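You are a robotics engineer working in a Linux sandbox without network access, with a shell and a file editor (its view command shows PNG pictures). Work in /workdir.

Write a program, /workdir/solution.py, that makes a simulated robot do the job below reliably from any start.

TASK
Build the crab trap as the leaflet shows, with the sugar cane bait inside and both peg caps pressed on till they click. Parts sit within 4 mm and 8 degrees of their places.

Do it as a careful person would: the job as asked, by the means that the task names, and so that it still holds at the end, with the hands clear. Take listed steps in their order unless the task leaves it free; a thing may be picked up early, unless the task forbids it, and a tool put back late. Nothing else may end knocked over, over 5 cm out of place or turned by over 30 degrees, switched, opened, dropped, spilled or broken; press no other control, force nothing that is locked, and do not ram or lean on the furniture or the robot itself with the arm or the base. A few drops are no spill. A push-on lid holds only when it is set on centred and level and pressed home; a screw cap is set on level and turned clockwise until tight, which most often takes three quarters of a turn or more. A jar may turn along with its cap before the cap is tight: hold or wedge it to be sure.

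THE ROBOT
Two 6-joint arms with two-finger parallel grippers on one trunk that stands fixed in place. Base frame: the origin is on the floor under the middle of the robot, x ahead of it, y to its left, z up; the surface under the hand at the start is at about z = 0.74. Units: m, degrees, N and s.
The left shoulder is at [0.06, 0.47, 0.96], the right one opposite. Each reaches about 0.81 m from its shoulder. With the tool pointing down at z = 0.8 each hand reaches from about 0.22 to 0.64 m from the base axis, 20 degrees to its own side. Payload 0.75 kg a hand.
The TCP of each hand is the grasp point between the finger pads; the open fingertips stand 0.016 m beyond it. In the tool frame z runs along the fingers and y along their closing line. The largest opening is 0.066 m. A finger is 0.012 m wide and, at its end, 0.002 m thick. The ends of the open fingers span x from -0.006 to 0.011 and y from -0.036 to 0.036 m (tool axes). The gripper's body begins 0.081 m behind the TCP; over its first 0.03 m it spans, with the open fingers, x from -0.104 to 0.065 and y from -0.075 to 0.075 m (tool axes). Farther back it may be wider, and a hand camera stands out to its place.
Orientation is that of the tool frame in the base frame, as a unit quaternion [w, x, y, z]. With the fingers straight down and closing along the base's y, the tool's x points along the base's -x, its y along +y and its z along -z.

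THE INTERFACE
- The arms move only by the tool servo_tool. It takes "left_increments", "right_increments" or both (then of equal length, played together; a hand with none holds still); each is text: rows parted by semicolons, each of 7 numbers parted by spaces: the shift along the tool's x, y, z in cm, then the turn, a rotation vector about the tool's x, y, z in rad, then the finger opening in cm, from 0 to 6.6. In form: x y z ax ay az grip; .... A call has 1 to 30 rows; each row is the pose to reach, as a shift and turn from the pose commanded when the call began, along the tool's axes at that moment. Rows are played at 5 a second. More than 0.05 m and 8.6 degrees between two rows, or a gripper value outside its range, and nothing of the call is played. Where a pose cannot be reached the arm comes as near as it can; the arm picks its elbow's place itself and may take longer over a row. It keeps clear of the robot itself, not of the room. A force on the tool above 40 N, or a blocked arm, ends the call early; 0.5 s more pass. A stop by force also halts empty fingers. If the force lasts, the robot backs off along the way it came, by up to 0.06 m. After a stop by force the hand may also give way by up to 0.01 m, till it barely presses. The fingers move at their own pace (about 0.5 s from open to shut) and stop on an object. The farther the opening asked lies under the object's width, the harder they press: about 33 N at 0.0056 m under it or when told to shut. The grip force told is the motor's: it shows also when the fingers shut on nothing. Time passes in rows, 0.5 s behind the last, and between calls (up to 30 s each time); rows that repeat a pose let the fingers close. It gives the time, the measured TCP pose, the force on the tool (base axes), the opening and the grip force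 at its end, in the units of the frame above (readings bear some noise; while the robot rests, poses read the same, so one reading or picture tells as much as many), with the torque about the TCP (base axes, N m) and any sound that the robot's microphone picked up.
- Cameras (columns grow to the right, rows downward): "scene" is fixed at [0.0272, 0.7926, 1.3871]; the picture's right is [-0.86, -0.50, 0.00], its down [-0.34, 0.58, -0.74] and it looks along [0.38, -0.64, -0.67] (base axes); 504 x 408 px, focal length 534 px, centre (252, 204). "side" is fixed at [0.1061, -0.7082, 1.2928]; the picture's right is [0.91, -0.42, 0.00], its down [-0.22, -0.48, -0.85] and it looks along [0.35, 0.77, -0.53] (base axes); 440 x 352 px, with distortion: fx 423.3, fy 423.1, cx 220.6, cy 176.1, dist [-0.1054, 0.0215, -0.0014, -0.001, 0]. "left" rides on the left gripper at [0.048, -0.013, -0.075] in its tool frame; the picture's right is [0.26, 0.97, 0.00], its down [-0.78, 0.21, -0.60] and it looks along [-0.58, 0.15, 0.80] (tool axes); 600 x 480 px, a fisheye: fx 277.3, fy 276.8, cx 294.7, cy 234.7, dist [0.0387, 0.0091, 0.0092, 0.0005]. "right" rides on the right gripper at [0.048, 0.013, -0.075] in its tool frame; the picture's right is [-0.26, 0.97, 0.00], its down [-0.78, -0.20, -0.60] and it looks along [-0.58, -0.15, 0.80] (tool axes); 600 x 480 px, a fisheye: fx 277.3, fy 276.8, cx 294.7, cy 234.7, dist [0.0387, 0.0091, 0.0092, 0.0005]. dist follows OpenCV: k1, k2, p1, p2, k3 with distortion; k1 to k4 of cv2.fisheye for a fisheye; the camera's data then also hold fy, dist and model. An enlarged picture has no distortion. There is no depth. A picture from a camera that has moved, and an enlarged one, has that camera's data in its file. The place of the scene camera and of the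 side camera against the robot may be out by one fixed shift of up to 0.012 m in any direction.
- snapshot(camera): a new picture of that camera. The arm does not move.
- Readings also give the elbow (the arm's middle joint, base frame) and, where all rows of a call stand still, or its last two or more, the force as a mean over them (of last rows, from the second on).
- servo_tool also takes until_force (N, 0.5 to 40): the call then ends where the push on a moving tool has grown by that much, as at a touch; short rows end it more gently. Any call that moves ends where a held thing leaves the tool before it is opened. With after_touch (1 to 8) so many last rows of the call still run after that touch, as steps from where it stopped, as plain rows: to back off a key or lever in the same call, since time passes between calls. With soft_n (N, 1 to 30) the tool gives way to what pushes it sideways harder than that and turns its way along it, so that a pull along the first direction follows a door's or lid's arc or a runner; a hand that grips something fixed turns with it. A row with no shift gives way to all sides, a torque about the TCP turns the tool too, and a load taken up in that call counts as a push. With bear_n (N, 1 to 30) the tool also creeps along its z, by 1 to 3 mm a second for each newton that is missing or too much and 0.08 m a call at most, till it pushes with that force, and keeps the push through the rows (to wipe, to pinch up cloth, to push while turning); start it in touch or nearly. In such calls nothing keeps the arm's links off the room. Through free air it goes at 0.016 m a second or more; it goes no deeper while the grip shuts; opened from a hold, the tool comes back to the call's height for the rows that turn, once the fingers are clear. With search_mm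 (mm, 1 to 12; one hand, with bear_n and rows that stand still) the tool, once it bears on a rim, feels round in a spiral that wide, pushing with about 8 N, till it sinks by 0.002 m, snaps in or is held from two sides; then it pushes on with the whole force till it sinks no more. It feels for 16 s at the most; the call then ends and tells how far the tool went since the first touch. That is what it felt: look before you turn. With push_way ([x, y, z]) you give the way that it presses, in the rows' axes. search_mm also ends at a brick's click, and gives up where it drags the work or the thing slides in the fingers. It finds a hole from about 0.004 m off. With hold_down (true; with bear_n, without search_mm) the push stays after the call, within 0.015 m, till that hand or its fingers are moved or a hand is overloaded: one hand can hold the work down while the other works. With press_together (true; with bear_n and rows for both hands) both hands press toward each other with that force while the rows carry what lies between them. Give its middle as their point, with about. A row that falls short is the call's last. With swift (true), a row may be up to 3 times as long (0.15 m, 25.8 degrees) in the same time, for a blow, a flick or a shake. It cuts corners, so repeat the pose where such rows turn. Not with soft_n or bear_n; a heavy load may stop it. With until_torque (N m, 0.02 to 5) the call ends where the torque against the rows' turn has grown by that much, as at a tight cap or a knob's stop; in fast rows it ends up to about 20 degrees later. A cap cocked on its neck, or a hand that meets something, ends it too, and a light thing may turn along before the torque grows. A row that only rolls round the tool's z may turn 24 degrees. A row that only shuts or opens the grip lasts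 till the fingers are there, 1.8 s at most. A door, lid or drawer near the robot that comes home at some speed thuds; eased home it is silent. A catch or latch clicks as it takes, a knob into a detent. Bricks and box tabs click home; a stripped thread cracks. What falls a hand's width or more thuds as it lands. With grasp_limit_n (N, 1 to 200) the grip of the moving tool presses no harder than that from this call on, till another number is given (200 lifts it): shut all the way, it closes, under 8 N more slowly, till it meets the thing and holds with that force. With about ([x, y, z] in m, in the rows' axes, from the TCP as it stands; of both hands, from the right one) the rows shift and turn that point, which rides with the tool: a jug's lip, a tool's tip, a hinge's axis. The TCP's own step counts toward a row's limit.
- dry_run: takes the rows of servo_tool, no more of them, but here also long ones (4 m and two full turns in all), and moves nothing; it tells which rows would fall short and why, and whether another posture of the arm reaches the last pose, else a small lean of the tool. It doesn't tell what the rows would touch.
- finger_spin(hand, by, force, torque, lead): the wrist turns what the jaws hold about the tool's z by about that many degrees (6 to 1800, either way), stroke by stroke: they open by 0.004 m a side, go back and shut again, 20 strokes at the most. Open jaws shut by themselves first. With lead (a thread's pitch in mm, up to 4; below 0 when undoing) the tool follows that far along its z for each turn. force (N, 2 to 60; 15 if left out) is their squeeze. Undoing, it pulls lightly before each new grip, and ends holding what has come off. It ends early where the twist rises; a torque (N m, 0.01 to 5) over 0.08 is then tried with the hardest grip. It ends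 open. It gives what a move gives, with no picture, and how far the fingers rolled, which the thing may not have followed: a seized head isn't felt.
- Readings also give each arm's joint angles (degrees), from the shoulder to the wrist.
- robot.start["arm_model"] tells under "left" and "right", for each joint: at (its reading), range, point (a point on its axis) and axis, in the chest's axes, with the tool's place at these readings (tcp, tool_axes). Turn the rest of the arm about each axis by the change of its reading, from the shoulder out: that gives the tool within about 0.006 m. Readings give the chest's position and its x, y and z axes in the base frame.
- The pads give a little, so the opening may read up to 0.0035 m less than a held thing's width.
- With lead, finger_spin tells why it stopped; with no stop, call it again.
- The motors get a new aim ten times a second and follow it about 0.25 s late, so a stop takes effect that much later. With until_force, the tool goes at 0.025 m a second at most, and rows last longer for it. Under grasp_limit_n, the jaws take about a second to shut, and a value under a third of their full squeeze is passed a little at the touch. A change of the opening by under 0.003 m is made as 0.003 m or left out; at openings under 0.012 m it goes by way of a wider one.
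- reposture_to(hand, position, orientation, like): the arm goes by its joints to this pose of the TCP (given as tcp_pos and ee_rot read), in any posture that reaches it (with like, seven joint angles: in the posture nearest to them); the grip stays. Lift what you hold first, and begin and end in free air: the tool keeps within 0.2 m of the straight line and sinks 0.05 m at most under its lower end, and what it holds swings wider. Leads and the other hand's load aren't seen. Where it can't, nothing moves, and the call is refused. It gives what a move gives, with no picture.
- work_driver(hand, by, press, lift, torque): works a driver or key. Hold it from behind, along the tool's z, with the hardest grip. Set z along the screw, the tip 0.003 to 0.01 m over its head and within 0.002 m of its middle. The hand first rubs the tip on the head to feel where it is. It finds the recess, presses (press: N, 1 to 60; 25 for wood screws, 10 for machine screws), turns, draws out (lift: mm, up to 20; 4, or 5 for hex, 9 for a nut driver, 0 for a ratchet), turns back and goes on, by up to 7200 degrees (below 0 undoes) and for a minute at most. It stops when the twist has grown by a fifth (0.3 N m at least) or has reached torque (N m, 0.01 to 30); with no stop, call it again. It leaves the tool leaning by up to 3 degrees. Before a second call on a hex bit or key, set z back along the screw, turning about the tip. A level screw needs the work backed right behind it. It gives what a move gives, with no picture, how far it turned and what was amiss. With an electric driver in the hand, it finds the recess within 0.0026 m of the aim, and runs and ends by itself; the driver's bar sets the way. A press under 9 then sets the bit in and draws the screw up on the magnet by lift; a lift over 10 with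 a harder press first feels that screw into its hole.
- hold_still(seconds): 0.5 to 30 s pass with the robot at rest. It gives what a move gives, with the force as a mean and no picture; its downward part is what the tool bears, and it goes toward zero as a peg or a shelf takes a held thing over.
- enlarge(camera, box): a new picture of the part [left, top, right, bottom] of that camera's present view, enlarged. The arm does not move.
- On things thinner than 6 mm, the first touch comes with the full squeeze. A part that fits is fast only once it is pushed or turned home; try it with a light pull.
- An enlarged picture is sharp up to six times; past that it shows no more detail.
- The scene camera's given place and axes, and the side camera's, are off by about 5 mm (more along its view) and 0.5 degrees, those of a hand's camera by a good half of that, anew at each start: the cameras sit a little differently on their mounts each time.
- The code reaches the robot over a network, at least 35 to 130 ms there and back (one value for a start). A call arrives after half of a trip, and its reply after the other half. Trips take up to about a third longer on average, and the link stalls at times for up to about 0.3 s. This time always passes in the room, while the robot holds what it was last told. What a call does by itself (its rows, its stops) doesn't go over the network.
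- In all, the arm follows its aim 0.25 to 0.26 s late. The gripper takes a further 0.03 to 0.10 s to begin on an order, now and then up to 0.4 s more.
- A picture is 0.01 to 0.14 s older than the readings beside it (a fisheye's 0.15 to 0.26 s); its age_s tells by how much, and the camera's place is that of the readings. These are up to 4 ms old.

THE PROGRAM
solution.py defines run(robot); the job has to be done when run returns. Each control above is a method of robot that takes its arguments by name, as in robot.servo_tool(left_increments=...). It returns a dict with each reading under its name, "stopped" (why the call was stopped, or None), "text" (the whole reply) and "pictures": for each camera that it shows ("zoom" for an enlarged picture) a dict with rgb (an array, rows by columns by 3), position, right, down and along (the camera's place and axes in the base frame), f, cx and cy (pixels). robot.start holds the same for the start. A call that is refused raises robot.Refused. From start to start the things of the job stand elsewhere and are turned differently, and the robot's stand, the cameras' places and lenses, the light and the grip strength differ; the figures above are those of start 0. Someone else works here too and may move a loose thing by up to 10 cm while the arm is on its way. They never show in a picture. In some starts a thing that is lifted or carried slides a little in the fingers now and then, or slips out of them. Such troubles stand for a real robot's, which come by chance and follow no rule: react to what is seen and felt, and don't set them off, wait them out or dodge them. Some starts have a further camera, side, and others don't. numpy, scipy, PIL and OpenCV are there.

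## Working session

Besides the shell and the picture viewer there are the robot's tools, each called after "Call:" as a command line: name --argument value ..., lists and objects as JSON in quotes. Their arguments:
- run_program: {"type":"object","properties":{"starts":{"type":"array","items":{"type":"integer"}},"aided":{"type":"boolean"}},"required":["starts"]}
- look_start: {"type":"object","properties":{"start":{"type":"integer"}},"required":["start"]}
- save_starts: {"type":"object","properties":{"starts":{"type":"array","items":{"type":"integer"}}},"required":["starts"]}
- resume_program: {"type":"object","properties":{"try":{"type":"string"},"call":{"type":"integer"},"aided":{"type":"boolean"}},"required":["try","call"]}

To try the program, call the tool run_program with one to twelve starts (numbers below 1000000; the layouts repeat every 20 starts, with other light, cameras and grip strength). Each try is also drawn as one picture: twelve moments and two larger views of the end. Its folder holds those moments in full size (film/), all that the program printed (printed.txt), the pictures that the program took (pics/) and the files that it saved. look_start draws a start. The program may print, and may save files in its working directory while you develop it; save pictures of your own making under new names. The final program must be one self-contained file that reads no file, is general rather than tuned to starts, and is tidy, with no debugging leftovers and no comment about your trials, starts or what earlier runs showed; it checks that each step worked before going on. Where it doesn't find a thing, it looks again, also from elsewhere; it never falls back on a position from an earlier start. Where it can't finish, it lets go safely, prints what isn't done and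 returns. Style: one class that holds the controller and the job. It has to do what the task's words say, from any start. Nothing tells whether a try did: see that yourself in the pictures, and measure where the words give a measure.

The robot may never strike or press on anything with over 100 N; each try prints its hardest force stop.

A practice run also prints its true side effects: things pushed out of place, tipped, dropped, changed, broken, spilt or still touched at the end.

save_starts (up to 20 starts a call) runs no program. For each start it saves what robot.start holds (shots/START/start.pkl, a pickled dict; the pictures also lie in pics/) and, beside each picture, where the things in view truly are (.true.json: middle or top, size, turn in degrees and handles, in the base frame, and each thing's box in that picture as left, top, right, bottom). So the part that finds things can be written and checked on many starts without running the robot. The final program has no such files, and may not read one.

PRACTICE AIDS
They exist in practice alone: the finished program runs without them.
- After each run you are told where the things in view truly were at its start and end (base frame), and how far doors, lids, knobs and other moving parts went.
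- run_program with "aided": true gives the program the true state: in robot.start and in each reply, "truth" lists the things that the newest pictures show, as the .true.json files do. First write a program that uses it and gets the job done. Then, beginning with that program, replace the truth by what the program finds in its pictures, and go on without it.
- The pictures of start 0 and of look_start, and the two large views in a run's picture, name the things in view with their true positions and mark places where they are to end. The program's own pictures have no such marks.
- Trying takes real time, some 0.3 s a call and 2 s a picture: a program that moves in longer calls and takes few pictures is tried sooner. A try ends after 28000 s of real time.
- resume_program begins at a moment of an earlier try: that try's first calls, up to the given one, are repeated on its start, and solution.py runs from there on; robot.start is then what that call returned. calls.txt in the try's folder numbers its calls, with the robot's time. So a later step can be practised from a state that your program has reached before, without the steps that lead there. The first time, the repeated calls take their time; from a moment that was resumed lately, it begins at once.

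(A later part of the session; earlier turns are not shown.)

```bash
cd /workdir && cat src/d_find.py src/e_motion.py
```

```text
    # ---- Finding ----

    def heights(self, things):
        """A map of the bench in the tray's axes: how high a part would stand at each place.

        Where there is no standing, off the bench or on another part, it is very high.
        """
        tray, corner = self.all("tray")[0].pose, BENCH[::2]
        heights = np.zeros((np.diff(BENCH)[::-2] / MAP_CELL).astype(int), np.float32)
        blocks = [(tray, box, 999) for box in NEIGHBOURS] + [(shift(), PLATFORM.boxes[0], 999)]
        blocks += [(self.where(thing), box, box[5] if thing.kind in STANDS else 999)
                   for thing in things for box in thing.shape.bounds]
        for pose, box, height in sorted(blocks, key=lambda block: block[2]):
            cells = (apply(inverse(tray) @ pose, corners(box))[:, :2] - corner) / MAP_CELL
            cv2.fillConvexPoly(heights, cv2.convexHull(np.round(cells).astype(np.int32)), height)
        heights[[0, -1]] = heights[:, [0, -1]] = 999
        return heights

    def on_map(self, values, points):
        """A map's values under these points."""
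        local = apply(inverse(self.all("tray")[0].pose), points)
        return pixel_values(values, (local[..., :2] - BENCH[::2]) / MAP_CELL)

    @staticmethod
    def stances(thing):
        """The ways that a thing can stand or lie on a spot."""
        spins = range(0, 360, 5)
        if thing.kind in STANDS:
            spins = range(-120, -59, 5)
        elif thing.kind in SMALL:
            spins = (0,) if thing.kind in ROUND else range(0, 180, 15)
        found = list(turn("z", spins))
        if thing.kind in SMALL:
            found += list(turn("z", range(0, 360, 15)) @ thing.shape.lying)
        return np.array(found)

    def places(self, view, thing):
        """Poses in which a thing could be, where the picture shows its colour."""
        kind, shape = thing.kind, thing.shape
        holders = self.all("rack" if kind in PLATES else "tray")
        if kind in PLATES or kind == "stick":
            slots = itertools.product(range(-80, 81, 4), RACK_SLOTS) if kind in PLATES else [(0, 0)]
            poses = level(holders[0].pose, TABLE) @ np.array([shift(*slot) for slot in slots])
        else:
            step = 4.0 if min(shape.size[:2]) < 30 else 8.0
            spots = np.mgrid[180:700:step, -600:700:step, TABLE:TABLE + 1].reshape(3, -1).T
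            pixels = self.pixels(view, spots + (0, 0, 45 if kind == "rack" else 12))
            colours = pixel_values(view.paints, pixels)[:, np.unique(shape.coats)]
            spots, stances = spots[colours.max(1) > 0.5], self.stances(thing)
            poses = np.tile(stances, (len(spots), 1, 1))
            poses[:, :3, 3] += np.repeat(spots, len(stances), axis=0)
        return poses

    def grounded(self, thing, poses):
        """Those poses that are clear of other parts, raised onto the stand under them."""
        if thing.kind == "tray":
            return poses
        reach = np.maximum(thing.shape.size / 2 - 7, 0) * (thing.kind != "stick")
        foot = thing.shape.middle + np.linspace((-1, 0, 0), (1, 0, 0), 25) * reach
        heights = self.heights(other for other in self.things
                               if other is not thing and not other.parent)
        heights[:int(OVERHANG / MAP_CELL) + 3] = 999
        under = self.on_map(heights, apply(poses, foot)).max(1)
        poses[:, 2, 3] += under
        return poses[under < {"lever": 19, "frame": 1, "roof": 1}.get(thing.kind, 11)]

    def colouring(self, view, shape, poses, count):
        """How well a shape's colours show inside it, and not round it, at each pose."""
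        local = (inverse(self.where(view.arm.camera)) @ poses).astype(np.float32)
        inside, outside = (project(view, apply(local, points[:count]))
                           for points in (shape.inner, shape.outer))
        return (pixel_values(view.paints, inside, shape.coats[:count]).mean(1)
                - 0.5 * pixel_values(view.paints, outside, shape.paint).mean(1))

    def likely_places(self, view, thing, within):
        """The few poses whose colours match best, no two of them alike."""
        shape, poses = thing.shape, self.places(view, thing)
        if within:
            away = apply(poses, shape.middle) - apply(self.where(thing), shape.middle)
            poses = poses[length(away[:, :2]) < within]
        distance = length(poses[:, :3, 3] - self.where(view.arm.camera)[:3, 3])
        poses = self.grounded(thing, poses[distance < 545 + 0.4 * length(shape.size)])
        for count, keep in ((12, 4000), (70, 600)):
            score = self.colouring(view, shape, poses, count)
            poses = poses[np.argsort(-score)[:min(keep, (score > 0.15).sum())]]
        marks = apply(poses, corners(np.c_[-shape.size, shape.size] / 2) + shape.middle)
        left, found = np.ones(len(poses), bool), []
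        while left.any() and len(found) < 8:
            found.append(left.argmax())
            left &= length(marks - marks[found[-1]]).max(1) > 10 + 0.06 * length(shape.size)
        return [*poses[found], *poses[~lies(poses)][:2]]

    def whole(self, thing, fit):
        """Whether enough of a thing is in sight to tell how it stands."""
        return fit.shown > (0.55 if len(self.group(thing)) < 3 else 0.25) * len(thing.shape.inner)

    def merit(self, view, thing, fit):
        return fit.edges + 0.3 * self.colouring(view, thing.shape, fit.pose[None], 70)[0]

    def other_stances(self, view, thing, place):
        """Poses that could be mistaken for this one."""
        middle = apply(place, thing.shape.middle)
        if thing.kind in ("frame", "roof", "lever"):
            return [shift(*middle) @ turn("z", 180) @ shift(*-middle) @ place]
        sight = middle - self.where(view.arm.camera)[:3, 3]
        if thing.kind not in SMALL or length(sight) > 330:
            return []
        poses = self.stances(thing)[::2]
        rise = TABLE + apply(poses, thing.shape.middle)[:, 2] - middle[2]
        poses[:, :3, 3] += (middle + np.outer(rise, sight / sight[2])) * (1, 1, 0) + (0, 0, TABLE)
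        return self.grounded(thing, poses)

    def spot(self, view, thing, within=None):
        """The best fit of a thing in the picture, anywhere or near its last place, or None.

        From afar a small part is rather taken to stand than to lie. A fit that is not quite
        good enough is a hint where to look more closely, and counts for more when seen again.
        """
        fits = []

        def weigh(poses, spin_doubt):
            for pose in poses:
                link = self.sensitivity(view.arm.camera, pose[:3, 3])
                prior = link @ self.covariance @ link.T + self.spread((3, 3, 0, 0, 0, spin_doubt))
                fit = self.fit(view, self.group(thing), pose, prior)
                if fit and self.convincing(fit) and self.whole(thing, fit):
                    fit.merit = self.merit(view, thing, fit) - lies(pose) * 2 / fit.count
                    spin = turn("z", np.degrees(difference(fit.pose, pose)[5]))
                    fit.place = shift(*fit.pose[:2, 3]) @ spin @ shift(*-pose[:2, 3]) @ pose
                    fits.append(fit)
            fits.sort(key=lambda fit: -fit.merit)

        weigh(self.likely_places(view, thing, within), 4)
        if not fits:
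            return None
        weigh(self.other_stances(view, thing, fits[0].place), 8)
        self.note("spot", view, thing, fits)
        middle = apply(fits[0].place, thing.shape.middle)
        again = any(length(middle - point) < 15 for point in self.inspected)
        margin = fits[0].merit + 0.07 * again - 0.7 - 0.85 / np.sqrt(fits[0].count)
        if margin > 0:
            self.hints.pop(thing.kind, None)
            return fits[0]
        if margin > -0.18 and not within:
            self.hints[thing.kind] = middle
        return None

    def adopt(self, view, thing, found):
        """Forgets where a thing was and takes it to be where it was spotted."""
        spins = turn("z", ALIKE[thing.kind])
        if lies(found.place):
            spins = np.array([shift(), thing.shape.reversed if thing.kind == "bait" else shift()])
        spin = spins[((found.place @ spins) * thing.pose)[:, :3, :3].sum((1, 2)).argmax()]
        self.attach(thing, None, found.place @ spin, (50, 50, 0.05, 0.02, 0.02, 15))
        thing.misses = 0
        if self.racked(thing):
            self.keep_in_slot(thing)
        link = self.link(view, thing)
        prior = link @ self.covariance @ link.T
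        fit = self.fit(view, self.group(thing), thing.pose, prior, found.pose @ spin)
        if fit:
            self.learn(link, fit)

    def review(self, view, thing):
        """Spots a loose thing afresh, and tells whether that gave a better pose for it."""
        link = self.link(view, thing)
        kept = self.fit(view, self.group(thing), thing.pose, link @ self.covariance @ link.T)
        if kept is None or not self.whole(thing, kept):
            return False
        sound = self.convincing(kept)
        found = self.spot(view, thing, 35 if sound else 130)
        if not found or sound and found.merit < self.merit(view, thing, kept) + 0.025:
            return False
        self.note("review", thing.kind, difference(found.place, thing.pose), found.merit)
        self.adopt(view, thing, found)
        return True

    def shows_hole(self, view, thing):
        """Whether the picture shows a hole in what is taken to be a round part's top."""
        pose, top = self.where(thing), thing.shape.size[2]
        sight = unit(self.where(view.arm.camera)[:3, 3] - apply(pose, (0, 0, top)))
        points = np.vstack([circle(0, 0, radius, top, 12)[0] for radius in (1.2, 7.5)])
        pixels = self.pixels(view, apply(pose, points))
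        if sight @ pose[:3, 2] < 0.5 or not pixel_values(view.clear, pixels).all():
            return False
        middle, ring = np.median(pixel_values(view.image, pixels).sum(1).reshape(2, -1), axis=1)
        self.note("hole", middle, ring)
        return middle < 0.65 * ring

    def missing(self):
        """The kinds of the things that are yet to be found."""
        return [kind for i, kind in enumerate(KIT) if KIT[:i].count(kind) >= len(self.all(kind))]

    def discover(self, view):
        """Seeks in a picture all that is missing."""
        for kind in self.missing():
            if kind != "tray" and not self.all("rack" if kind in PLATES else "tray"):
                continue
            shape = self.shapes["stocked rack" if kind == "rack" else kind]
            found = self.spot(view, Node(kind=kind, shape=shape))
            if found:
                thing = self.new_thing(kind, found.place)
                thing.shape = shape
                self.adopt(view, thing, found)
                thing.shape = self.shapes[kind]

    def look(self, arm, *sought):
        """Takes a picture and refines every thing in it; tells of the sought ones what it found."""
        return self.study(self.view(arm), sought)

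    def study(self, view, sought=(), afresh=()):
        """Tracks all things, and spots afresh those that are amiss and those asked for."""
        trap, found = self.trap(), {}
        for plate in filter(self.racked, self.things):
            self.keep_in_slot(plate)
        if len(trap) > 1:
            found[trap[0]] = self.track(view, trap, trap[0] in sought)
        for thing in sorted(self.things, key=lambda thing: -length(thing.shape.size)):
            found.setdefault(thing, self.track(view, [thing], thing in sought and thing not in found))
        for thing, seen in found.items():
            near = length((self.where(thing) - self.where(view.arm.camera))[:3, 3]) < 400
            amiss = seen is False and (near or thing in sought)
            loose = not thing.parent and thing.kind not in STANDS
            if loose and (amiss or thing in afresh) and self.review(view, thing):
                found[thing] = True
            thing.misses = 0 if found[thing] else thing.misses + amiss
        self.note("look", view)
        return [found[thing] for thing in sought]

    def vantage(self, arms, point, distance, tilt, spin, limbs=()):
        """The arm and pose to see a point from about this distance and direction, if any."""
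        table = np.array(list(itertools.product(
            range(-30, 21, 10), range(-60, 61, 15), (1.2, 1.0, 0.85, 0.7))))
        poses = turn("z", spin + table[:, 1]) @ turn("y", -tilt - table[:, 0]) @ DOWN
        sight = CAMERA + np.outer(distance * table[:, 2], (-0.15, 0, 0.99))
        poses[:, :3, 3] = point - np.einsum("nij,nj->ni", poses[:, :3, :3], sight)
        blind = hidden(PLATFORM, apply(poses, CAMERA), np.array([point[0] - 18, point[1], TABLE]))
        costs = (((table - (0, 0, 1)) / (10, 25, 0.15)) ** 2).sum(1) + 50 * blind + np.array([
            self.strain(arm, poses, 0) + 15 * bool(arm.held) + self.crowding(
                self.room(arm, poses, self.balls(arm), [*self.obstacles(arm.held), *limbs]) - 25)
            for arm in arms])
        which, best = np.unravel_index(costs.argmin(), costs.shape)
        return [(arms[which], poses[best])] if np.isfinite(costs.min()) else []

    def lookout(self, point, distance, tilt, spin=0):
        """Yields a picture of a point from about this distance and direction, if within reach."""
        for arm, pose in self.vantage(self.arms, point, distance, tilt, spin):
            with contextlib.suppress(Trouble):
                self.make_way(arm)
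                self.travel(arm, pose, None if arm.held else 66)
            yield self.view(arm)

    def tour(self, lost=None):
        """Pictures of the bench from one place after another, first of where a thing was."""
        self.hints, self.inspected = {}, []
        if lost:
            point = apply(self.where(lost), lost.shape.middle)
            for distance, tilt in ((330, 8), (400, 25)):
                yield from self.lookout((*point[:2], TABLE), distance, tilt)
        for number, (x, y, distance, tilt) in enumerate(LOOKOUTS):
            while self.hints and (lost or number > 2):
                kind, point = self.hints.popitem()
                if sum(length(point - other) < 30 for other in self.inspected) < 2:
                    self.inspected.append(point)
                    yield from self.lookout(point, 220 + 0.6 * length(self.shapes[kind].size),
                                            *self.random.uniform((0, -40), (20, 40)))
            tray = self.all("tray")[0].pose if self.all("tray") else FIRST_GLANCE
            yield from self.lookout(apply(tray, (x, y, 0)), distance, tilt)

    def survey(self):
        """Looks along the bench until every part is found, then closely at the frame."""
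        for _ in range(2):
            for number, view in enumerate(self.tour()):
                known = list(self.things)
                for thing, seen in zip(known, self.study(view, known, known)):
                    if seen is False and thing.kind in SMALL:
                        self.things.remove(thing)
                self.discover(view)
                self.note("survey", view)
                if number >= 2 and not self.missing():
                    return self.seek(self.all("frame")[0])
        raise Trouble("not found: " + ", ".join(self.missing()))

    def seek(self, thing):
        """Looks for a thing that was not where it was thought to be."""
        for view in self.tour(thing):
            if self.study(view, [thing], [thing])[0] and thing.kind not in SMALL:
                return
            found = self.spot(view, thing)
            if found:
                return self.adopt(view, thing, found)
        raise Trouble(f"the {thing.kind} is nowhere to be seen", thing)

    # ---- Moving ----

    @staticmethod
    def commanded(arm, q):
        """The pose to command for these true joint angles, given the joints' sag and friction."""
        frames = joint_frames(arm.hand, q)
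        elbow, hand = (apply(inverse(frames[0]), point)[0]
                       for point in (frames[2][:3, 3], apply(frames[5], (0, 0, 80))))
        sag = np.array([0, 0.00195 * hand + 0.0012 * elbow, 0.00195 * (hand - elbow), 0, 0, 0])
        friction = (0.29, 0.22, 0.2, 0.14, 0.15, 0.3) + 0.42 * abs(sag)
        aims = q - arm.offsets - sag + friction * arm.slide
        return tool_pose(arm.hand, np.clip(aims, *(JOINT_RANGE + (0.5, -0.5)).T))

    def anchor(self, arm):
        """Holds the tool where it is, in free air, by a command whose pose is known."""
        if not arm.anchored:
            arm.command = self.commanded(arm, arm.q + arm.offsets)
            rotation = np.roll(Rotation.from_matrix(arm.command[:3, :3]).as_quat(), 1)
            try:
                self.read(self.robot.reposture_to(
                    hand=arm.hand, position=(arm.command[:3, 3] / 1000).tolist(),
                    orientation=rotation.tolist()))
                arm.anchored = True
            except self.robot.Refused:
                arm.command = tool_pose(arm.hand, arm.q)

    def send(self, arm, commands, opening=None, **options):
        """Plays commanded poses, a row each if they are near enough; tells why not, if not."""
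        arm.opening = arm.opening if opening is None else float(np.clip(opening, 0, 66))
        poses = [arm.command]
        for goal in commands:
            step = difference(goal, poses[-1])
            parts = int(max(length(step[:3]) / 48, length(step[3:]) / 0.146)) + 1
            poses += list(between(poses[-1], goal, parts + 1)[1:])
        for first in range(1, len(poses), 30):
            batch = np.array(poses[first:first + 30])
            rows = [(*difference(step, shift()) * (0.1, 0.1, 0.1, 1, 1, 1), arm.opening / 10)
                    for step in inverse(arm.command) @ batch]
            text = "; ".join(" ".join(f"{value:.5f}" for value in row) for row in rows)
            reply = self.robot.servo_tool(**{arm.hand + "_increments": text}, **options)
            self.read(reply)
            arm.command = batch[-1]
            if reply["stopped"]:
                arm.command, arm.anchored = tool_pose(arm.hand, arm.q), False
                return reply["stopped"]
            for key in reply:
                if "out of reach" in key:
                    arm.command, arm.anchored = self.commanded(arm, arm.q + arm.offsets), False
                    return reply[key]
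        return None

    def follow(self, arm, path, opening=None, rest=0):
        """Leads the joints along true joint angles, a row each, against their friction."""
        commands, last = [], arm.q + arm.offsets
        for q in path:
            push = np.clip((q - last) / 0.12, -1, 1)
            arm.slide, last = push + (1 - abs(push)) * 0.7 * arm.slide, q
            commands.append(self.commanded(arm, q))
        if stopped := self.send(arm, commands + commands[-1:] * rest, opening):
            raise self.setback(arm, f"the {arm.hand} arm was stopped: {stopped}")

    def setback(self, arm, message, lost=None):
        """A trouble with an arm's present pose, which plans will avoid from now on."""
        arm.setbacks.append(self.where(arm.tool))
        arm.anchored = False
        return Trouble(message, lost)

    @staticmethod
    def paced(arm, path, pace):
        """A dense joint path cut into rows of at most pace mm, the last ones shorter."""
        poses = tool_pose(arm.hand, path)
        turns = Rotation.from_matrix(poses[1:, :3, :3] @ np.swapaxes(poses[:-1, :3, :3], 1, 2))
        rows = np.maximum(length(np.diff(poses[:, :3, 3], axis=0)) / pace, turns.magnitude() / 0.13)
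        rows = np.r_[0, np.cumsum(rows + 1e-9)]
        ease = min(1.0, rows[-1] / 3)
        marks = np.linspace(0, rows[-1] - ease, int(rows[-1] - ease) + 2)[1:]
        marks = np.r_[marks, rows[-1] - ease / 3, rows[-1]] if ease > 0.5 else np.r_[rows[-1]]
        return np.stack([np.interp(marks, rows, angles) for angles in path.T], axis=1)

    def angles(self, arm, poses):
        """True joint angles that bring the tool to these poses."""
        q = joint_angles(arm.hand, poses @ inverse(arm.tool.pose))
        if not within_limits(q - arm.offsets, -1).all():
            raise Trouble(f"the {arm.hand} arm does not reach there")
        return q

    def glide(self, arm, goal, pace=15.0, opening=None, rest=0):
        """Moves the tool straight to a pose."""
        path = self.angles(arm, between(self.where(arm.tool), goal, 12))
        self.follow(arm, self.paced(arm, path, pace), opening, rest)

    def settle(self, arm, goal, across=1.5, height=2.0, tries=4):
        """Corrects the tool's place until it is near enough to a pose."""
        for _ in range(tries):
            error = difference(goal, self.where(arm.tool))
            if length(error[:2]) < across and abs(error[2]) < height:
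                return
            self.follow(arm, [self.angles(arm, goal)])
        if length(difference(goal, self.where(arm.tool))[:3]) > 3:
            arm.anchored = False

    def grip(self, arm, opening, rows=3, **options):
        self.send(arm, [arm.command] * rows, opening, **options)

    def surroundings(self):
        """The robot's stand, the table and what else must be kept off."""
        found = [(shift(), np.vstack([ROBOT_BOXES, TABLE_BOX]))]
        for tray in self.all("tray"):
            found.append((tray.pose, np.array(NEIGHBOURS)))
            for (y0, z0), (y1, z1), x0, x1 in LEAFLETS:
                slope = turn("x", np.degrees(np.arctan2(z1 - z0, y1 - y0)))
                found.append((tray.pose @ shift(0, y0, z0) @ slope,
                              np.array([(x0, x1, 0, np.hypot(y1 - y0, z1 - z0), -3, 3)])))
        return found

    def solids(self, things):
        return [(self.where(thing), thing.shape.bounds) for thing in things]

    def obstacles(self, *without):
        return self.surroundings() + self.solids(t for t in self.things if t not in without)

    @staticmethod
    def limbs(arm, q):
        """An arm at these joint angles as obstacles."""
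        frames = joint_frames(arm.hand, q)
        return [(frames[1], LINK_BOX), (frames[2], LINK_BOX), (frames[6], arm.tool.shape.boxes)]

    @staticmethod
    def room(arm, poses, balls, obstacles):
        """The gaps between a hand at these poses and the obstacles or the robot's own guard."""
        read = tool_pose(arm.hand, joint_angles(arm.hand, poses) - arm.offsets)
        return np.minimum(clearance(poses, balls, obstacles),
                          clearance(read, balls, [(shift(), ROBOT_BOXES)]) - ROBOT_GUARD)

    @staticmethod
    def raised(arm, pose, height, back):
        """Joint angles with the tool at this height, drawn back at least so far to the shoulder."""
        inward = unit((SHOULDERS[arm.hand] - pose[:3, 3]) * (1, 1, 0))
        lifted = [shift(*inward[:2] * pull, max(0, height - pose[2, 3])) @ pose
                  for pull in range(back, 200, 10)]
        q = joint_angles(arm.hand, np.array(lifted))
        return np.clip(q[np.argmax(q[:, 2] > 24)], *(JOINT_RANGE + (6, -6)).T + arm.offsets)

    @staticmethod
    def balls(arm, opening=0):
        """The hand and its load as balls in tool axes."""
        balls = hand_balls(max(arm.width, opening))
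        if arm.held:
            load = arm.held.shape.balls
            balls = np.vstack([balls, np.c_[apply(arm.held.pose, load[:, :3]), load[:, 3]]])
        return balls

    def free_way(self, arm, goal, balls):
        """Joint angles at the corners of a way to a pose that keeps the balls off everything."""
        start, first, last = self.where(arm.tool), arm.q + arm.offsets, self.angles(arm, goal)
        other = self.other(arm)
        obstacles = self.obstacles(arm.held) + self.limbs(other, other.q + other.offsets)
        ends = clearance(np.array([start, goal]), balls, obstacles)

        def shortfall(bends):
            count = 48 // (len(bends) - 1)
            path = np.vstack([np.linspace(a, b, count) for a, b in zip(bends, bends[1:])])
            poses = tool_pose(arm.hand, path)
            gone = np.r_[0, np.cumsum(length(np.diff(poses[:, :3, 3], axis=0)))]
            wanted = np.minimum(*(np.minimum(28, gap + 0.2 * np.maximum(way - 25, 0))
                                  for gap, way in zip(ends, (gone, gone[-1] - gone))))
            return np.maximum(wanted - clearance(poses, balls, obstacles), 0)

        options = [np.array([first, last])]
        for out, back, lift in itertools.product((0, 70), (0, 70), range(40, 241, 40)):
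            height = min(start[2, 3], goal[2, 3]) + lift
            options.append(np.array([first, self.raised(arm, start, height, out),
                                     self.raised(arm, goal, height, back), last]))
        best, least = None, np.full(1, np.inf)
        for attempt in range(500):
            if attempt < len(options):
                bends = options[attempt]
            else:
                bends = np.linspace(first, last, 4) if len(best) == 2 else best.copy()
                bends = bends if len(bends) == 5 else np.insert(bends, 2, bends[1:3].mean(0), 0)
                bends[self.random.integers(1, 4)] += self.random.normal(
                    0, self.random.choice((0.3, 1, 2)) * np.array((4, 4, 6, 6, 8, 10)))
                if not reachable(bends[1:-1] + (0, 0, 5, 0, 0, 0)).all():
                    continue
            lack = least if np.isnan(bends).any() else shortfall(bends)
            if length(lack) + lack.max() < length(least) + least.max():
                best, least = bends, lack
            if least.max() < 3:
                break
        self.note("travel", arm, attempt, least.max(), ends)
        if least.max() > 15:
            arm.setbacks.append(goal)
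            raise Trouble(f"the {arm.hand} arm has no free way")
        return best

    def travel(self, arm, goal, opening=None, rest=2):
        """Takes the tool to a pose by a way that keeps it and its load off everything."""
        self.anchor(arm)
        bends = self.free_way(arm, goal, self.balls(arm, opening or 0))
        legs = [self.paced(arm, np.linspace(a, b, 14), 34.0) for a, b in zip(bends, bends[1:])]
        self.follow(arm, np.vstack(legs), opening, rest)

    def make_way(self, arm):
        """Parks every arm but this one at its own side."""
        for other in self.arms:
            park = shift(*SHOULDERS[other.hand] + (230, 0, 120)) @ DOWN
            if other is not arm and length(difference(park, self.where(other.tool))[:3]) > 60:
                self.travel(other, park, rest=0)
```

```bash
cd /workdir && cat src/f_plan.py src/g_frame.py
```

```text
    # ---- Planning ----

    @staticmethod
    def grips(thing):
        """Ways to hold a thing: poses of the tool in its axes, to take it and once it is lifted.

        A lying part is taken with the camera facing its top.
        """
        kind = thing.kind
        spins = range(0, 360, 90 if kind == "frame" else 15 if kind in ROUND else 180)
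        tilts = range(-45, 46, 15 if kind in ROUND else 5)
        x, y, z, spin, tilt, lean = np.array([
            (*place, *angles) for place in GRIPS[kind][1]
            for angles in itertools.product(spins, tilts, LEANS.get(kind, (0,)))], float).T
        base, finger = turn("z", spin) @ DOWN, turn("y", tilt) @ shift(*-PAD)
        base[:, :3, 3] = np.c_[x, y, z]
        cost = ((tilt + 5) / 18) ** 2 + (lean / 5) ** 2
        if lies(thing.pose):
            cost[tilt > 0] = np.inf
        elif kind == "board":
            cost += ((tilt - x * np.cos(np.radians(spin)) - 58) / 35) ** 2
        elif kind != "frame":
            cost += (x / 20) ** 2 + 0.5 * (z != z[0])
        return SimpleNamespace(taking=base @ turn("x", lean) @ finger, holding=base @ finger,
                               tilt=tilt, cost=cost, width=GRIPS[kind][0], spins=ALIKE[kind])

    @staticmethod
    def lying_grips(thing, by_ends):
        """Ways to hold a lying part from above, which serve only to lay it down elsewhere."""
        spin, tilt = np.mgrid[90 * by_ends:360:180, -30:31:10].reshape(2, -1)
        poses = (inverse(thing.shape.lying) @ shift(z=thing.shape.size[0] / 2 + 1) @ turn("z", spin)
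                 @ DOWN @ turn("y", tilt) @ shift(*-PAD))
        return SimpleNamespace(taking=poses, holding=poses, tilt=tilt, cost=(tilt / 18) ** 2,
                               width=thing.shape.size[1 + by_ends], spins=(0,))

    @staticmethod
    def strain(arm, poses, *lifts):
        """A cost for working at these poses and as much above them; infinite out of reach."""
        poses = np.array([shift(z=lift) @ poses for lift in lifts])
        q = joint_angles(arm.hand, poses)
        cost = (np.maximum(45 - q[..., 2], 0) / 14) ** 2 + (q[..., 5] / 150) ** 2
        for setback in arm.setbacks:
            cost += 3 * np.exp(-(((poses - setback) / (0.7, 0.7, 0.7, 60)) ** 2).sum((-1, -2)))
        return np.where(reachable(q) & within_limits(q - arm.offsets, 5), cost, np.inf).max(0)

    @staticmethod
    def crowding(gaps, least=1.0):
        """A cost for working with so little room."""
        return np.where(gaps > least, 3 * np.exp(-np.maximum(gaps, 0) / 6), np.inf)

    def taking_costs(self, thing, grips, without=()):
        """For each arm, the cost of taking a thing by each grip where it now stands."""
        tools = self.where(thing) @ grips.taking
        balls, obstacles = hand_balls(grips.width + APPROACH), self.obstacles(thing, *without)
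        costs = np.array([self.strain(arm, tools, 0, 28) + grips.cost for arm in self.arms])
        for arm, own in zip(self.arms, costs):
            some = np.isfinite(own)
            gaps = [self.room(arm, shift(z=lift) @ tools[some], balls, obstacles) for lift in (0, 25)]
            gaps.append(clearance(tools[some], balls, self.solids([thing])) + 3)
            own[some] += self.crowding(np.min(gaps, axis=0))
        return costs

    def ways(self, thing, grips, seats, built, without=()):
        """Every way to take a loose part and to hold it at one of the seats, the cheapest first.

        A part that lies or is hard to take may first be stood somewhere better.
        """
        kind, found = thing.kind, []
        direct = self.taking_costs(thing, grips, without)
        relay = kind in SMALL + ("lever",) and thing.relays < 6
        if relay and lies(thing.pose):
            direct[:], detour = np.inf, 9
        else:
            detour = 8 + direct.min() / 4 if relay else np.inf
        for arm, own in zip(self.arms, direct):
            costs = np.minimum(own, grips.cost + detour)
            order = np.argsort(costs)[:np.isfinite(costs).sum()]
            if len(grips.spins) > 2:
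                order = order[np.unique(grips.tilt[order], return_index=True)[1]]
            for index, seat, spin in itertools.product(order[:120], seats, turn("z", grips.spins)):
                found.append(SimpleNamespace(
                    arm=arm, thing=thing, grip=grips.taking[index], hold=grips.holding[index],
                    width=grips.width, seat=seat @ spin, cost=costs[index],
                    relay=costs[index] < own[index]))
        if found:
            tools = np.array([way.seat @ way.hold for way in found])
            room = self.crowding(clearance(tools, hand_balls(grips.width + 8), built))
            for way, tool, extra in zip(found, tools, room):
                way.tool = tool
                way.cost += extra + 0.7 * (kind == "board" and tool[0, 0] < 0)
        return sorted((way for way in found if np.isfinite(way.cost)), key=lambda way: way.cost)

    def fitting_costs(self, ways, lead, frames):
        """The whole cost of each way with the frame at each of these poses."""
        costs = np.full((len(frames), len(ways)), np.inf)
        for arm in self.arms:
            own = [i for i, way in enumerate(ways) if way.arm is arm]
            if own:
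                tools = frames[:, None] @ np.array([ways[i].tool for i in own])
                costs[:, own] = self.strain(arm, tools, 0, lead) + [ways[i].cost for i in own]
        return costs

    def loose(self, kind):
        return [thing for thing in self.all(kind) if not thing.fitted]

    def free_seats(self, kind):
        taken = [thing.seat[:3, 3] for thing in self.all(kind) if thing.fitted]
        return [seat for seat in SEATS[kind]
                if all(length(seat[:3, 3] - place) > 5 for place in taken)]

    def built(self):
        """The trap as obstacles in the frame's axes."""
        frame, *parts = self.trap()
        return [(shift(), frame.shape.bounds)] + [(part.pose, part.shape.bounds) for part in parts]

    def best_way(self, kind):
        """The best way to fit a part with the frame where it is, or None."""
        frame, lead, best = self.all("frame")[0], GATES[kind][0].rim + 12, []
        for thing in self.loose(kind):
            ways = self.ways(thing, self.grips(thing), self.free_seats(kind), self.built())
            costs = self.fitting_costs(ways, lead, frame.pose[None])[0]
            obstacles = self.obstacles(thing, *self.trap())
            for arm in self.arms:
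                some = [i for i, way in enumerate(ways) if way.arm is arm and np.isfinite(costs[i])]
                if some:
                    tools = frame.pose @ np.array([ways[i].tool for i in some])
                    balls = hand_balls(ways[0].width + 8)
                    gaps = [self.room(arm, shift(z=lift) @ tools, balls, obstacles)
                            for lift in (0, lead / 2, lead + 10)]
                    costs[some] += self.crowding(np.min(gaps, axis=0), 4.0)
            if ways:
                best.append(ways[costs.argmin()])
                vars(best[-1]).update(cost=costs.min(), base=frame, gates=GATES[kind])
        return self.cheapest(best)

    @staticmethod
    def cheapest(ways):
        return min((way for way in ways if np.isfinite(way.cost)),
                   key=lambda way: way.cost, default=None)

    def free_spots(self, thing, stance, route):
        """Poses on the bench where a part has room, off the frame's route, and their costs."""
        x, y, spin = np.array(list(itertools.product(
            range(*BENCH[:2], 15), range(BENCH[2] + OVERHANG + 35, BENCH[3], 15), SPOT_SPINS))).T
        spots = turn("z", spin)
        spots[:, :3, 3] = apply(level(self.all("tray")[0].pose, TABLE), np.c_[x, y, 0 * x])
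        long, wide = abs(stance[:2, :3]) @ thing.shape.size / 2
        foot = np.linspace((-1, 0, 0), (1, 0, 0), 9) * (long - wide)
        gaps = self.bench_gaps(other for other in self.things if other is not thing)
        room = self.on_map(gaps, apply(spots, foot)).min(1) - wide
        if route is not None:
            room = np.minimum(room, self.frame_gap(route, spots[:, :3, 3]).min(0) - 25)
        costs = 6 * np.exp(-room / 20) + length(spots[:, :2, 3] - thing.pose[:2, 3]) / 150
        return spots[room > 12] @ stance, costs[room > 12]

    def way_to_spot(self, thing, grips, stance, route, wanted):
        """The best way to put a part on a free spot, or None.

        Where wanted names arms and a grip, the spot suits taking the part again by these.
        """
        spots, costs = self.free_spots(thing, stance, route)
        obstacles, found = self.obstacles(thing), []

        def handling(arm, grip, opening):
            tools = spots @ grip
            cost = self.strain(arm, tools, 0, 45)
            some = np.isfinite(cost + costs)
            cost[some] += self.crowding(self.room(arm, tools[some], hand_balls(opening), obstacles))
            return cost

        if wanted:
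            later = np.min([handling(arm, wanted[1], 50) for arm in wanted[0]], axis=0)
            if thing.kind in ROUND and not lies(stance):
                later = np.repeat(later.reshape(-1, len(SPOT_SPINS)).min(1), len(SPOT_SPINS))
            costs += np.minimum(later, 25)
        for arm, own in zip(self.arms, self.taking_costs(thing, grips)):
            for index in np.argsort(own)[:min(8, np.isfinite(own).sum(), len(spots))]:
                totals = own[index] + costs + handling(arm, grips.holding[index], grips.width + 16)
                found.append(SimpleNamespace(
                    arm=arm, thing=thing, grip=grips.taking[index], hold=grips.holding[index],
                    width=grips.width, seat=spots[totals.argmin()], cost=totals.min(),
                    base=None, gates=[OPEN_GATE]))
        return self.cheapest(found)

    def way_aside(self, thing, route=None, wanted=None):
        """The best way to stand a part on a free spot, else to lay it where it can be stood up."""
        way = self.way_to_spot(thing, self.grips(thing), shift(), route, wanted)
        slanted = shift(*GRIPS[thing.kind][1][0]) @ DOWN @ turn("y", -45) @ shift(*-PAD)
        for by_ends in range(1 + (thing.kind in ROUND)):
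            if way is None and lies(thing.pose):
                way = self.way_to_spot(thing, self.lying_grips(thing, by_ends),
                                       thing.shape.lying, route, (self.arms, slanted))
        return way

    # ---- Sliding the frame within reach ----

    def bench_gaps(self, things):
        """A map of how far each place is from these things and from the bench's limits."""
        free = (self.heights(things) == 0).astype(np.uint8)
        return cv2.distanceTransform(free, cv2.DIST_L2, 5) * MAP_CELL

    def outlook(self, steps, frames):
        """For each step, what it would cost with the frame at each of these poses."""
        built, used, filled, costs = self.built(), self.trap(), [], []
        for kind in steps:
            seat = next(seat for seat in self.free_seats(kind)
                        if not any(seat is other for other in filled))
            ways = sorted((way for thing in self.loose(kind) if thing not in used
                           for way in self.ways(thing, self.grips(thing), [seat], built, used)),
                          key=lambda way: way.cost)
            if ways:
                used.append(ways[0].thing)
                ways = [way for arm in self.arms
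                        for way in self.varied(way for way in ways if way.arm is arm)]
                table = self.fitting_costs(ways, GATES[kind][0].rim + 28, frames)
                tools = frames @ np.array([way.tool for way in ways])[table.argmin(1)]
                gaps = clearance(tools, BODY_BALLS, self.surroundings()) - ROBOT_GUARD
                costs.append(table.min(1) + np.minimum(self.crowding(gaps, 10.0), 8))
            else:
                costs.append(np.zeros(len(frames)))
            filled.append(seat)
            built.append((seat, self.shapes[kind].bounds))
        return np.array(costs)

    @staticmethod
    def varied(ways):
        """The cheapest of each group of ways that bring the wrist to about the same place."""
        groups = {}
        for way in ways:
            wrist = np.round(apply(way.tool, (0, 0, -WRIST_TO_TCP)) / 25)
            groups.setdefault((*wrist, round(heading(way.tool) / 60)), way)
        return list(groups.values())[:90]

    @staticmethod
    def frame_gap(poses, points):
        """How far points are from the frame's foot at each of these poses."""
        return length(np.maximum(abs(apply(inverse(poses), points)[..., :2]) - (125, 60), 0))

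    def in_the_way(self, poses, thing, margin):
        """Whether the frame at each of these poses comes that near to a small part."""
        middle = apply(thing.pose, thing.shape.middle)
        radius = abs(thing.pose[:2, :3] * thing.shape.size).max() / 2
        return self.frame_gap(poses, middle) < radius + margin

    def frame_moves(self):
        """A grid of poses round the frame's, the room at each, and the best routes there."""
        frame = self.all("frame")[0]
        steps = np.arange(-18, 19) * 12.0
        x, y, spin = np.meshgrid(steps, steps, np.arange(45) * 8.0, indexing="ij")
        poses = turn("z", heading(frame.pose) + spin.ravel())
        poses[:, :3, 3] = frame.pose[:3, 3] + np.c_[x.ravel(), y.ravel(), np.zeros(x.size)]
        index, start = np.arange(x.size).reshape(x.shape), np.ravel_multi_index((18, 18, 0), x.shape)
        loose = [thing for thing in self.things if thing is not frame and not thing.fitted]
        gaps = self.bench_gaps(thing for thing in loose if thing.kind not in SMALL)
        rim = np.unique(box_edges((-125, 125, -60, 60, 0, 0), 12.0)[0], axis=0)
        room = np.concatenate([self.on_map(gaps, apply(some, rim)).min(1)
                               for some in np.array_split(poses, 30)])
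        free = room >= min(9, room[start])
        toll = 1 + 6 * np.exp(-room / 12) + 10 * sum(
            self.in_the_way(poses, thing, 20) for thing in loose if thing.kind in SMALL)
        links = []
        for step in itertools.product((-1, 0, 1), repeat=3):
            first, second = index.ravel(), np.roll(index, step, (0, 1, 2)).ravel()
            usable = free[first] & free[second]
            usable &= length(poses[first, :3, 3] - poses[second, :3, 3]) < 20
            links.append(np.c_[first, second, (toll[first] + toll[second]) / 2 * length(step)][usable])
        first, second, weight = np.vstack(links).T
        graph = csr_matrix((weight, (first.astype(int), second.astype(int))), (x.size,) * 2)
        effort, before = dijkstra(graph, indices=start, return_predecessors=True)
        goals = np.isfinite(effort) & (room > 14) & (np.indices(x.shape).sum(0).ravel() % 3 == 0)
        return poses, np.union1d(np.flatnonzero(goals), [start]), effort, before

    def frame_route(self, steps):
        """The route to the place for the frame that best suits the steps that are left."""
        frame = self.all("frame")[0]
        poses, goals, effort, before = self.frame_moves()
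        costs = self.outlook(steps, poses[goals])
        total = np.minimum(costs[0], 60) + np.minimum(costs[1:], 22).sum(0)
        total += 0.12 * effort[goals] + 3 * (effort[goals] > 0)
        for goal in goals[np.argsort(total)[:40]]:
            route = [goal]
            while before[route[0]] >= 0:
                route.insert(0, before[route[0]])
            frame.pose = poses[goal]
            way = self.best_way(steps[0])
            frame.pose = poses[route[0]]
            if way and (len(route) == 1 or self.best_drag(poses[route])):
                return poses[route]
        raise Trouble("there is no place for the frame within reach", self.loose(steps[0])[0])

    def best_drag(self, route):
        """The arm and grip that take the frame farthest along a route, and how many poses far."""
        frame = self.all("frame")[0]
        grips, obstacles, best = self.grips(frame), self.obstacles(*self.trap()), (np.inf, None)
        for arm, costs in zip(self.arms, self.taking_costs(frame, grips)):
            for index in np.argsort(costs)[:min(60, np.isfinite(costs).sum())]:
                tools = route @ grips.taking[index]
                along = self.strain(arm, tools, 0, 28)
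                along += self.crowding(self.room(arm, tools, hand_balls(42), obstacles), 8.0)
                spin = joint_angles(arm.hand, tools)[:, 5]
                usable = np.isfinite(along) & (abs(np.diff(spin, prepend=spin[0])) < 90)
                count = np.argmin(np.r_[usable, False])
                if count > 1:
                    cost = (costs[index] + 0.3 * along[:count].max() + 8 * (count < len(route))
                            - 2 * count + 5 * self.leverage(route[:count], grips.taking[index]))
                    if cost < best[0]:
                        best = (cost, (arm, grips.taking[index], count))
        return best[1]

    @staticmethod
    def leverage(route, grip):
        """How hard the bench's friction twists a grip along a route, as an arm in 100 mm."""
        steps = inverse(route[:-1]) @ route[1:]
        x, y, spin = steps[:, 0, 3], steps[:, 1, 3], 75 * steps[:, 1, 0]
        twist = (75 * spin - grip[0, 3] * y + grip[1, 3] * x) / (length(np.c_[x, y, spin]) + 1e-9)
        return abs(twist).mean() / 100

    def drag(self, arm, grip, route):
        """Takes the frame by a post and slides it along a route, with a look at every stretch.

        It lets go early where the post twists in the fingers, and gives the poses that are left.
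        """
        frame = self.all("frame")[0]
        self.close_on(arm, frame, grip, GRIPS["frame"][0])
        first = hold = inverse(frame.pose) @ self.where(arm.tool)
        lag = 4.0
        try:
            while len(route) > 1:
                tools = np.r_[frame.pose[None], route[1:3]] @ hold
                route, goal = route[len(tools) - 1:], tools[-1, :3, 3].copy()
                ahead = unit(goal - tools[-2, :3, 3])
                tools[-1, :3, 3] += lag * ahead
                self.follow(arm, self.paced(arm, self.angles(arm, tools), 7.0), rest=1)
                lag = np.clip(lag + 0.7 * ahead @ (goal - self.where(arm.tool)[:3, 3]), 0, 14)
                self.attach(frame, None, level(self.where(arm.tool) @ inverse(hold), TABLE),
                            (2, 2, 0.05, 0.02, 0.02, 4), self.where(arm.tool)[:3, 3])
                seen = self.look(arm, frame)[0]
                hold = inverse(frame.pose) @ self.where(arm.tool)
                hold[2, 3] = first[2, 3]
                self.note("dragged", arm, route[0], hold, first)
                if seen is False or self.astray(frame.pose, route[0]) > 28:
                    break
                if abs(heading(hold @ inverse(first))) > 9:
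                    break
        finally:
            self.relax(arm)
            self.let_go(arm)
            self.doubt(frame, (2, 2, 0, 0, 0, 2))
            self.withdraw(arm, 50)
        self.confirm(arm, frame)
        return len(route)

    @staticmethod
    def astray(pose, goal):
        """How far the frame's farthest corner is from where it should be."""
        foot = corners((-125, 125, -60, 60, 0, 0))
        return length(apply(pose, foot) - apply(goal, foot)).max()

    def slide_frame(self, steps):
        """Slides the frame to where the next step, and as many as may be, can be done."""
        frame, route = self.all("frame")[0], None
        for _ in range(12):
            if route is None or len(route) == 1 or self.astray(frame.pose, route[0]) > 20:
                route = self.frame_route(steps)
                self.note("route", len(route), route[-1][:2, 3], heading(route[-1]))
                if len(route) == 1:
                    return
            route[0] = frame.pose
            for thing in self.things:
                small = thing.kind in SMALL and not thing.fitted
                if small and self.in_the_way(route[1:], thing, 12).any():
                    self.set_aside(thing, route=route)
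            choice = self.best_drag(route)
            if choice is None:
                route = None
                continue
            arm, grip, count = choice
            route = route[count - self.drag(arm, grip, route[:count]):]
            if len(route) == 1 and self.astray(frame.pose, route[0]) < 14 and self.best_way(steps[0]):
                return
        raise Trouble("the frame does not come within reach")
```

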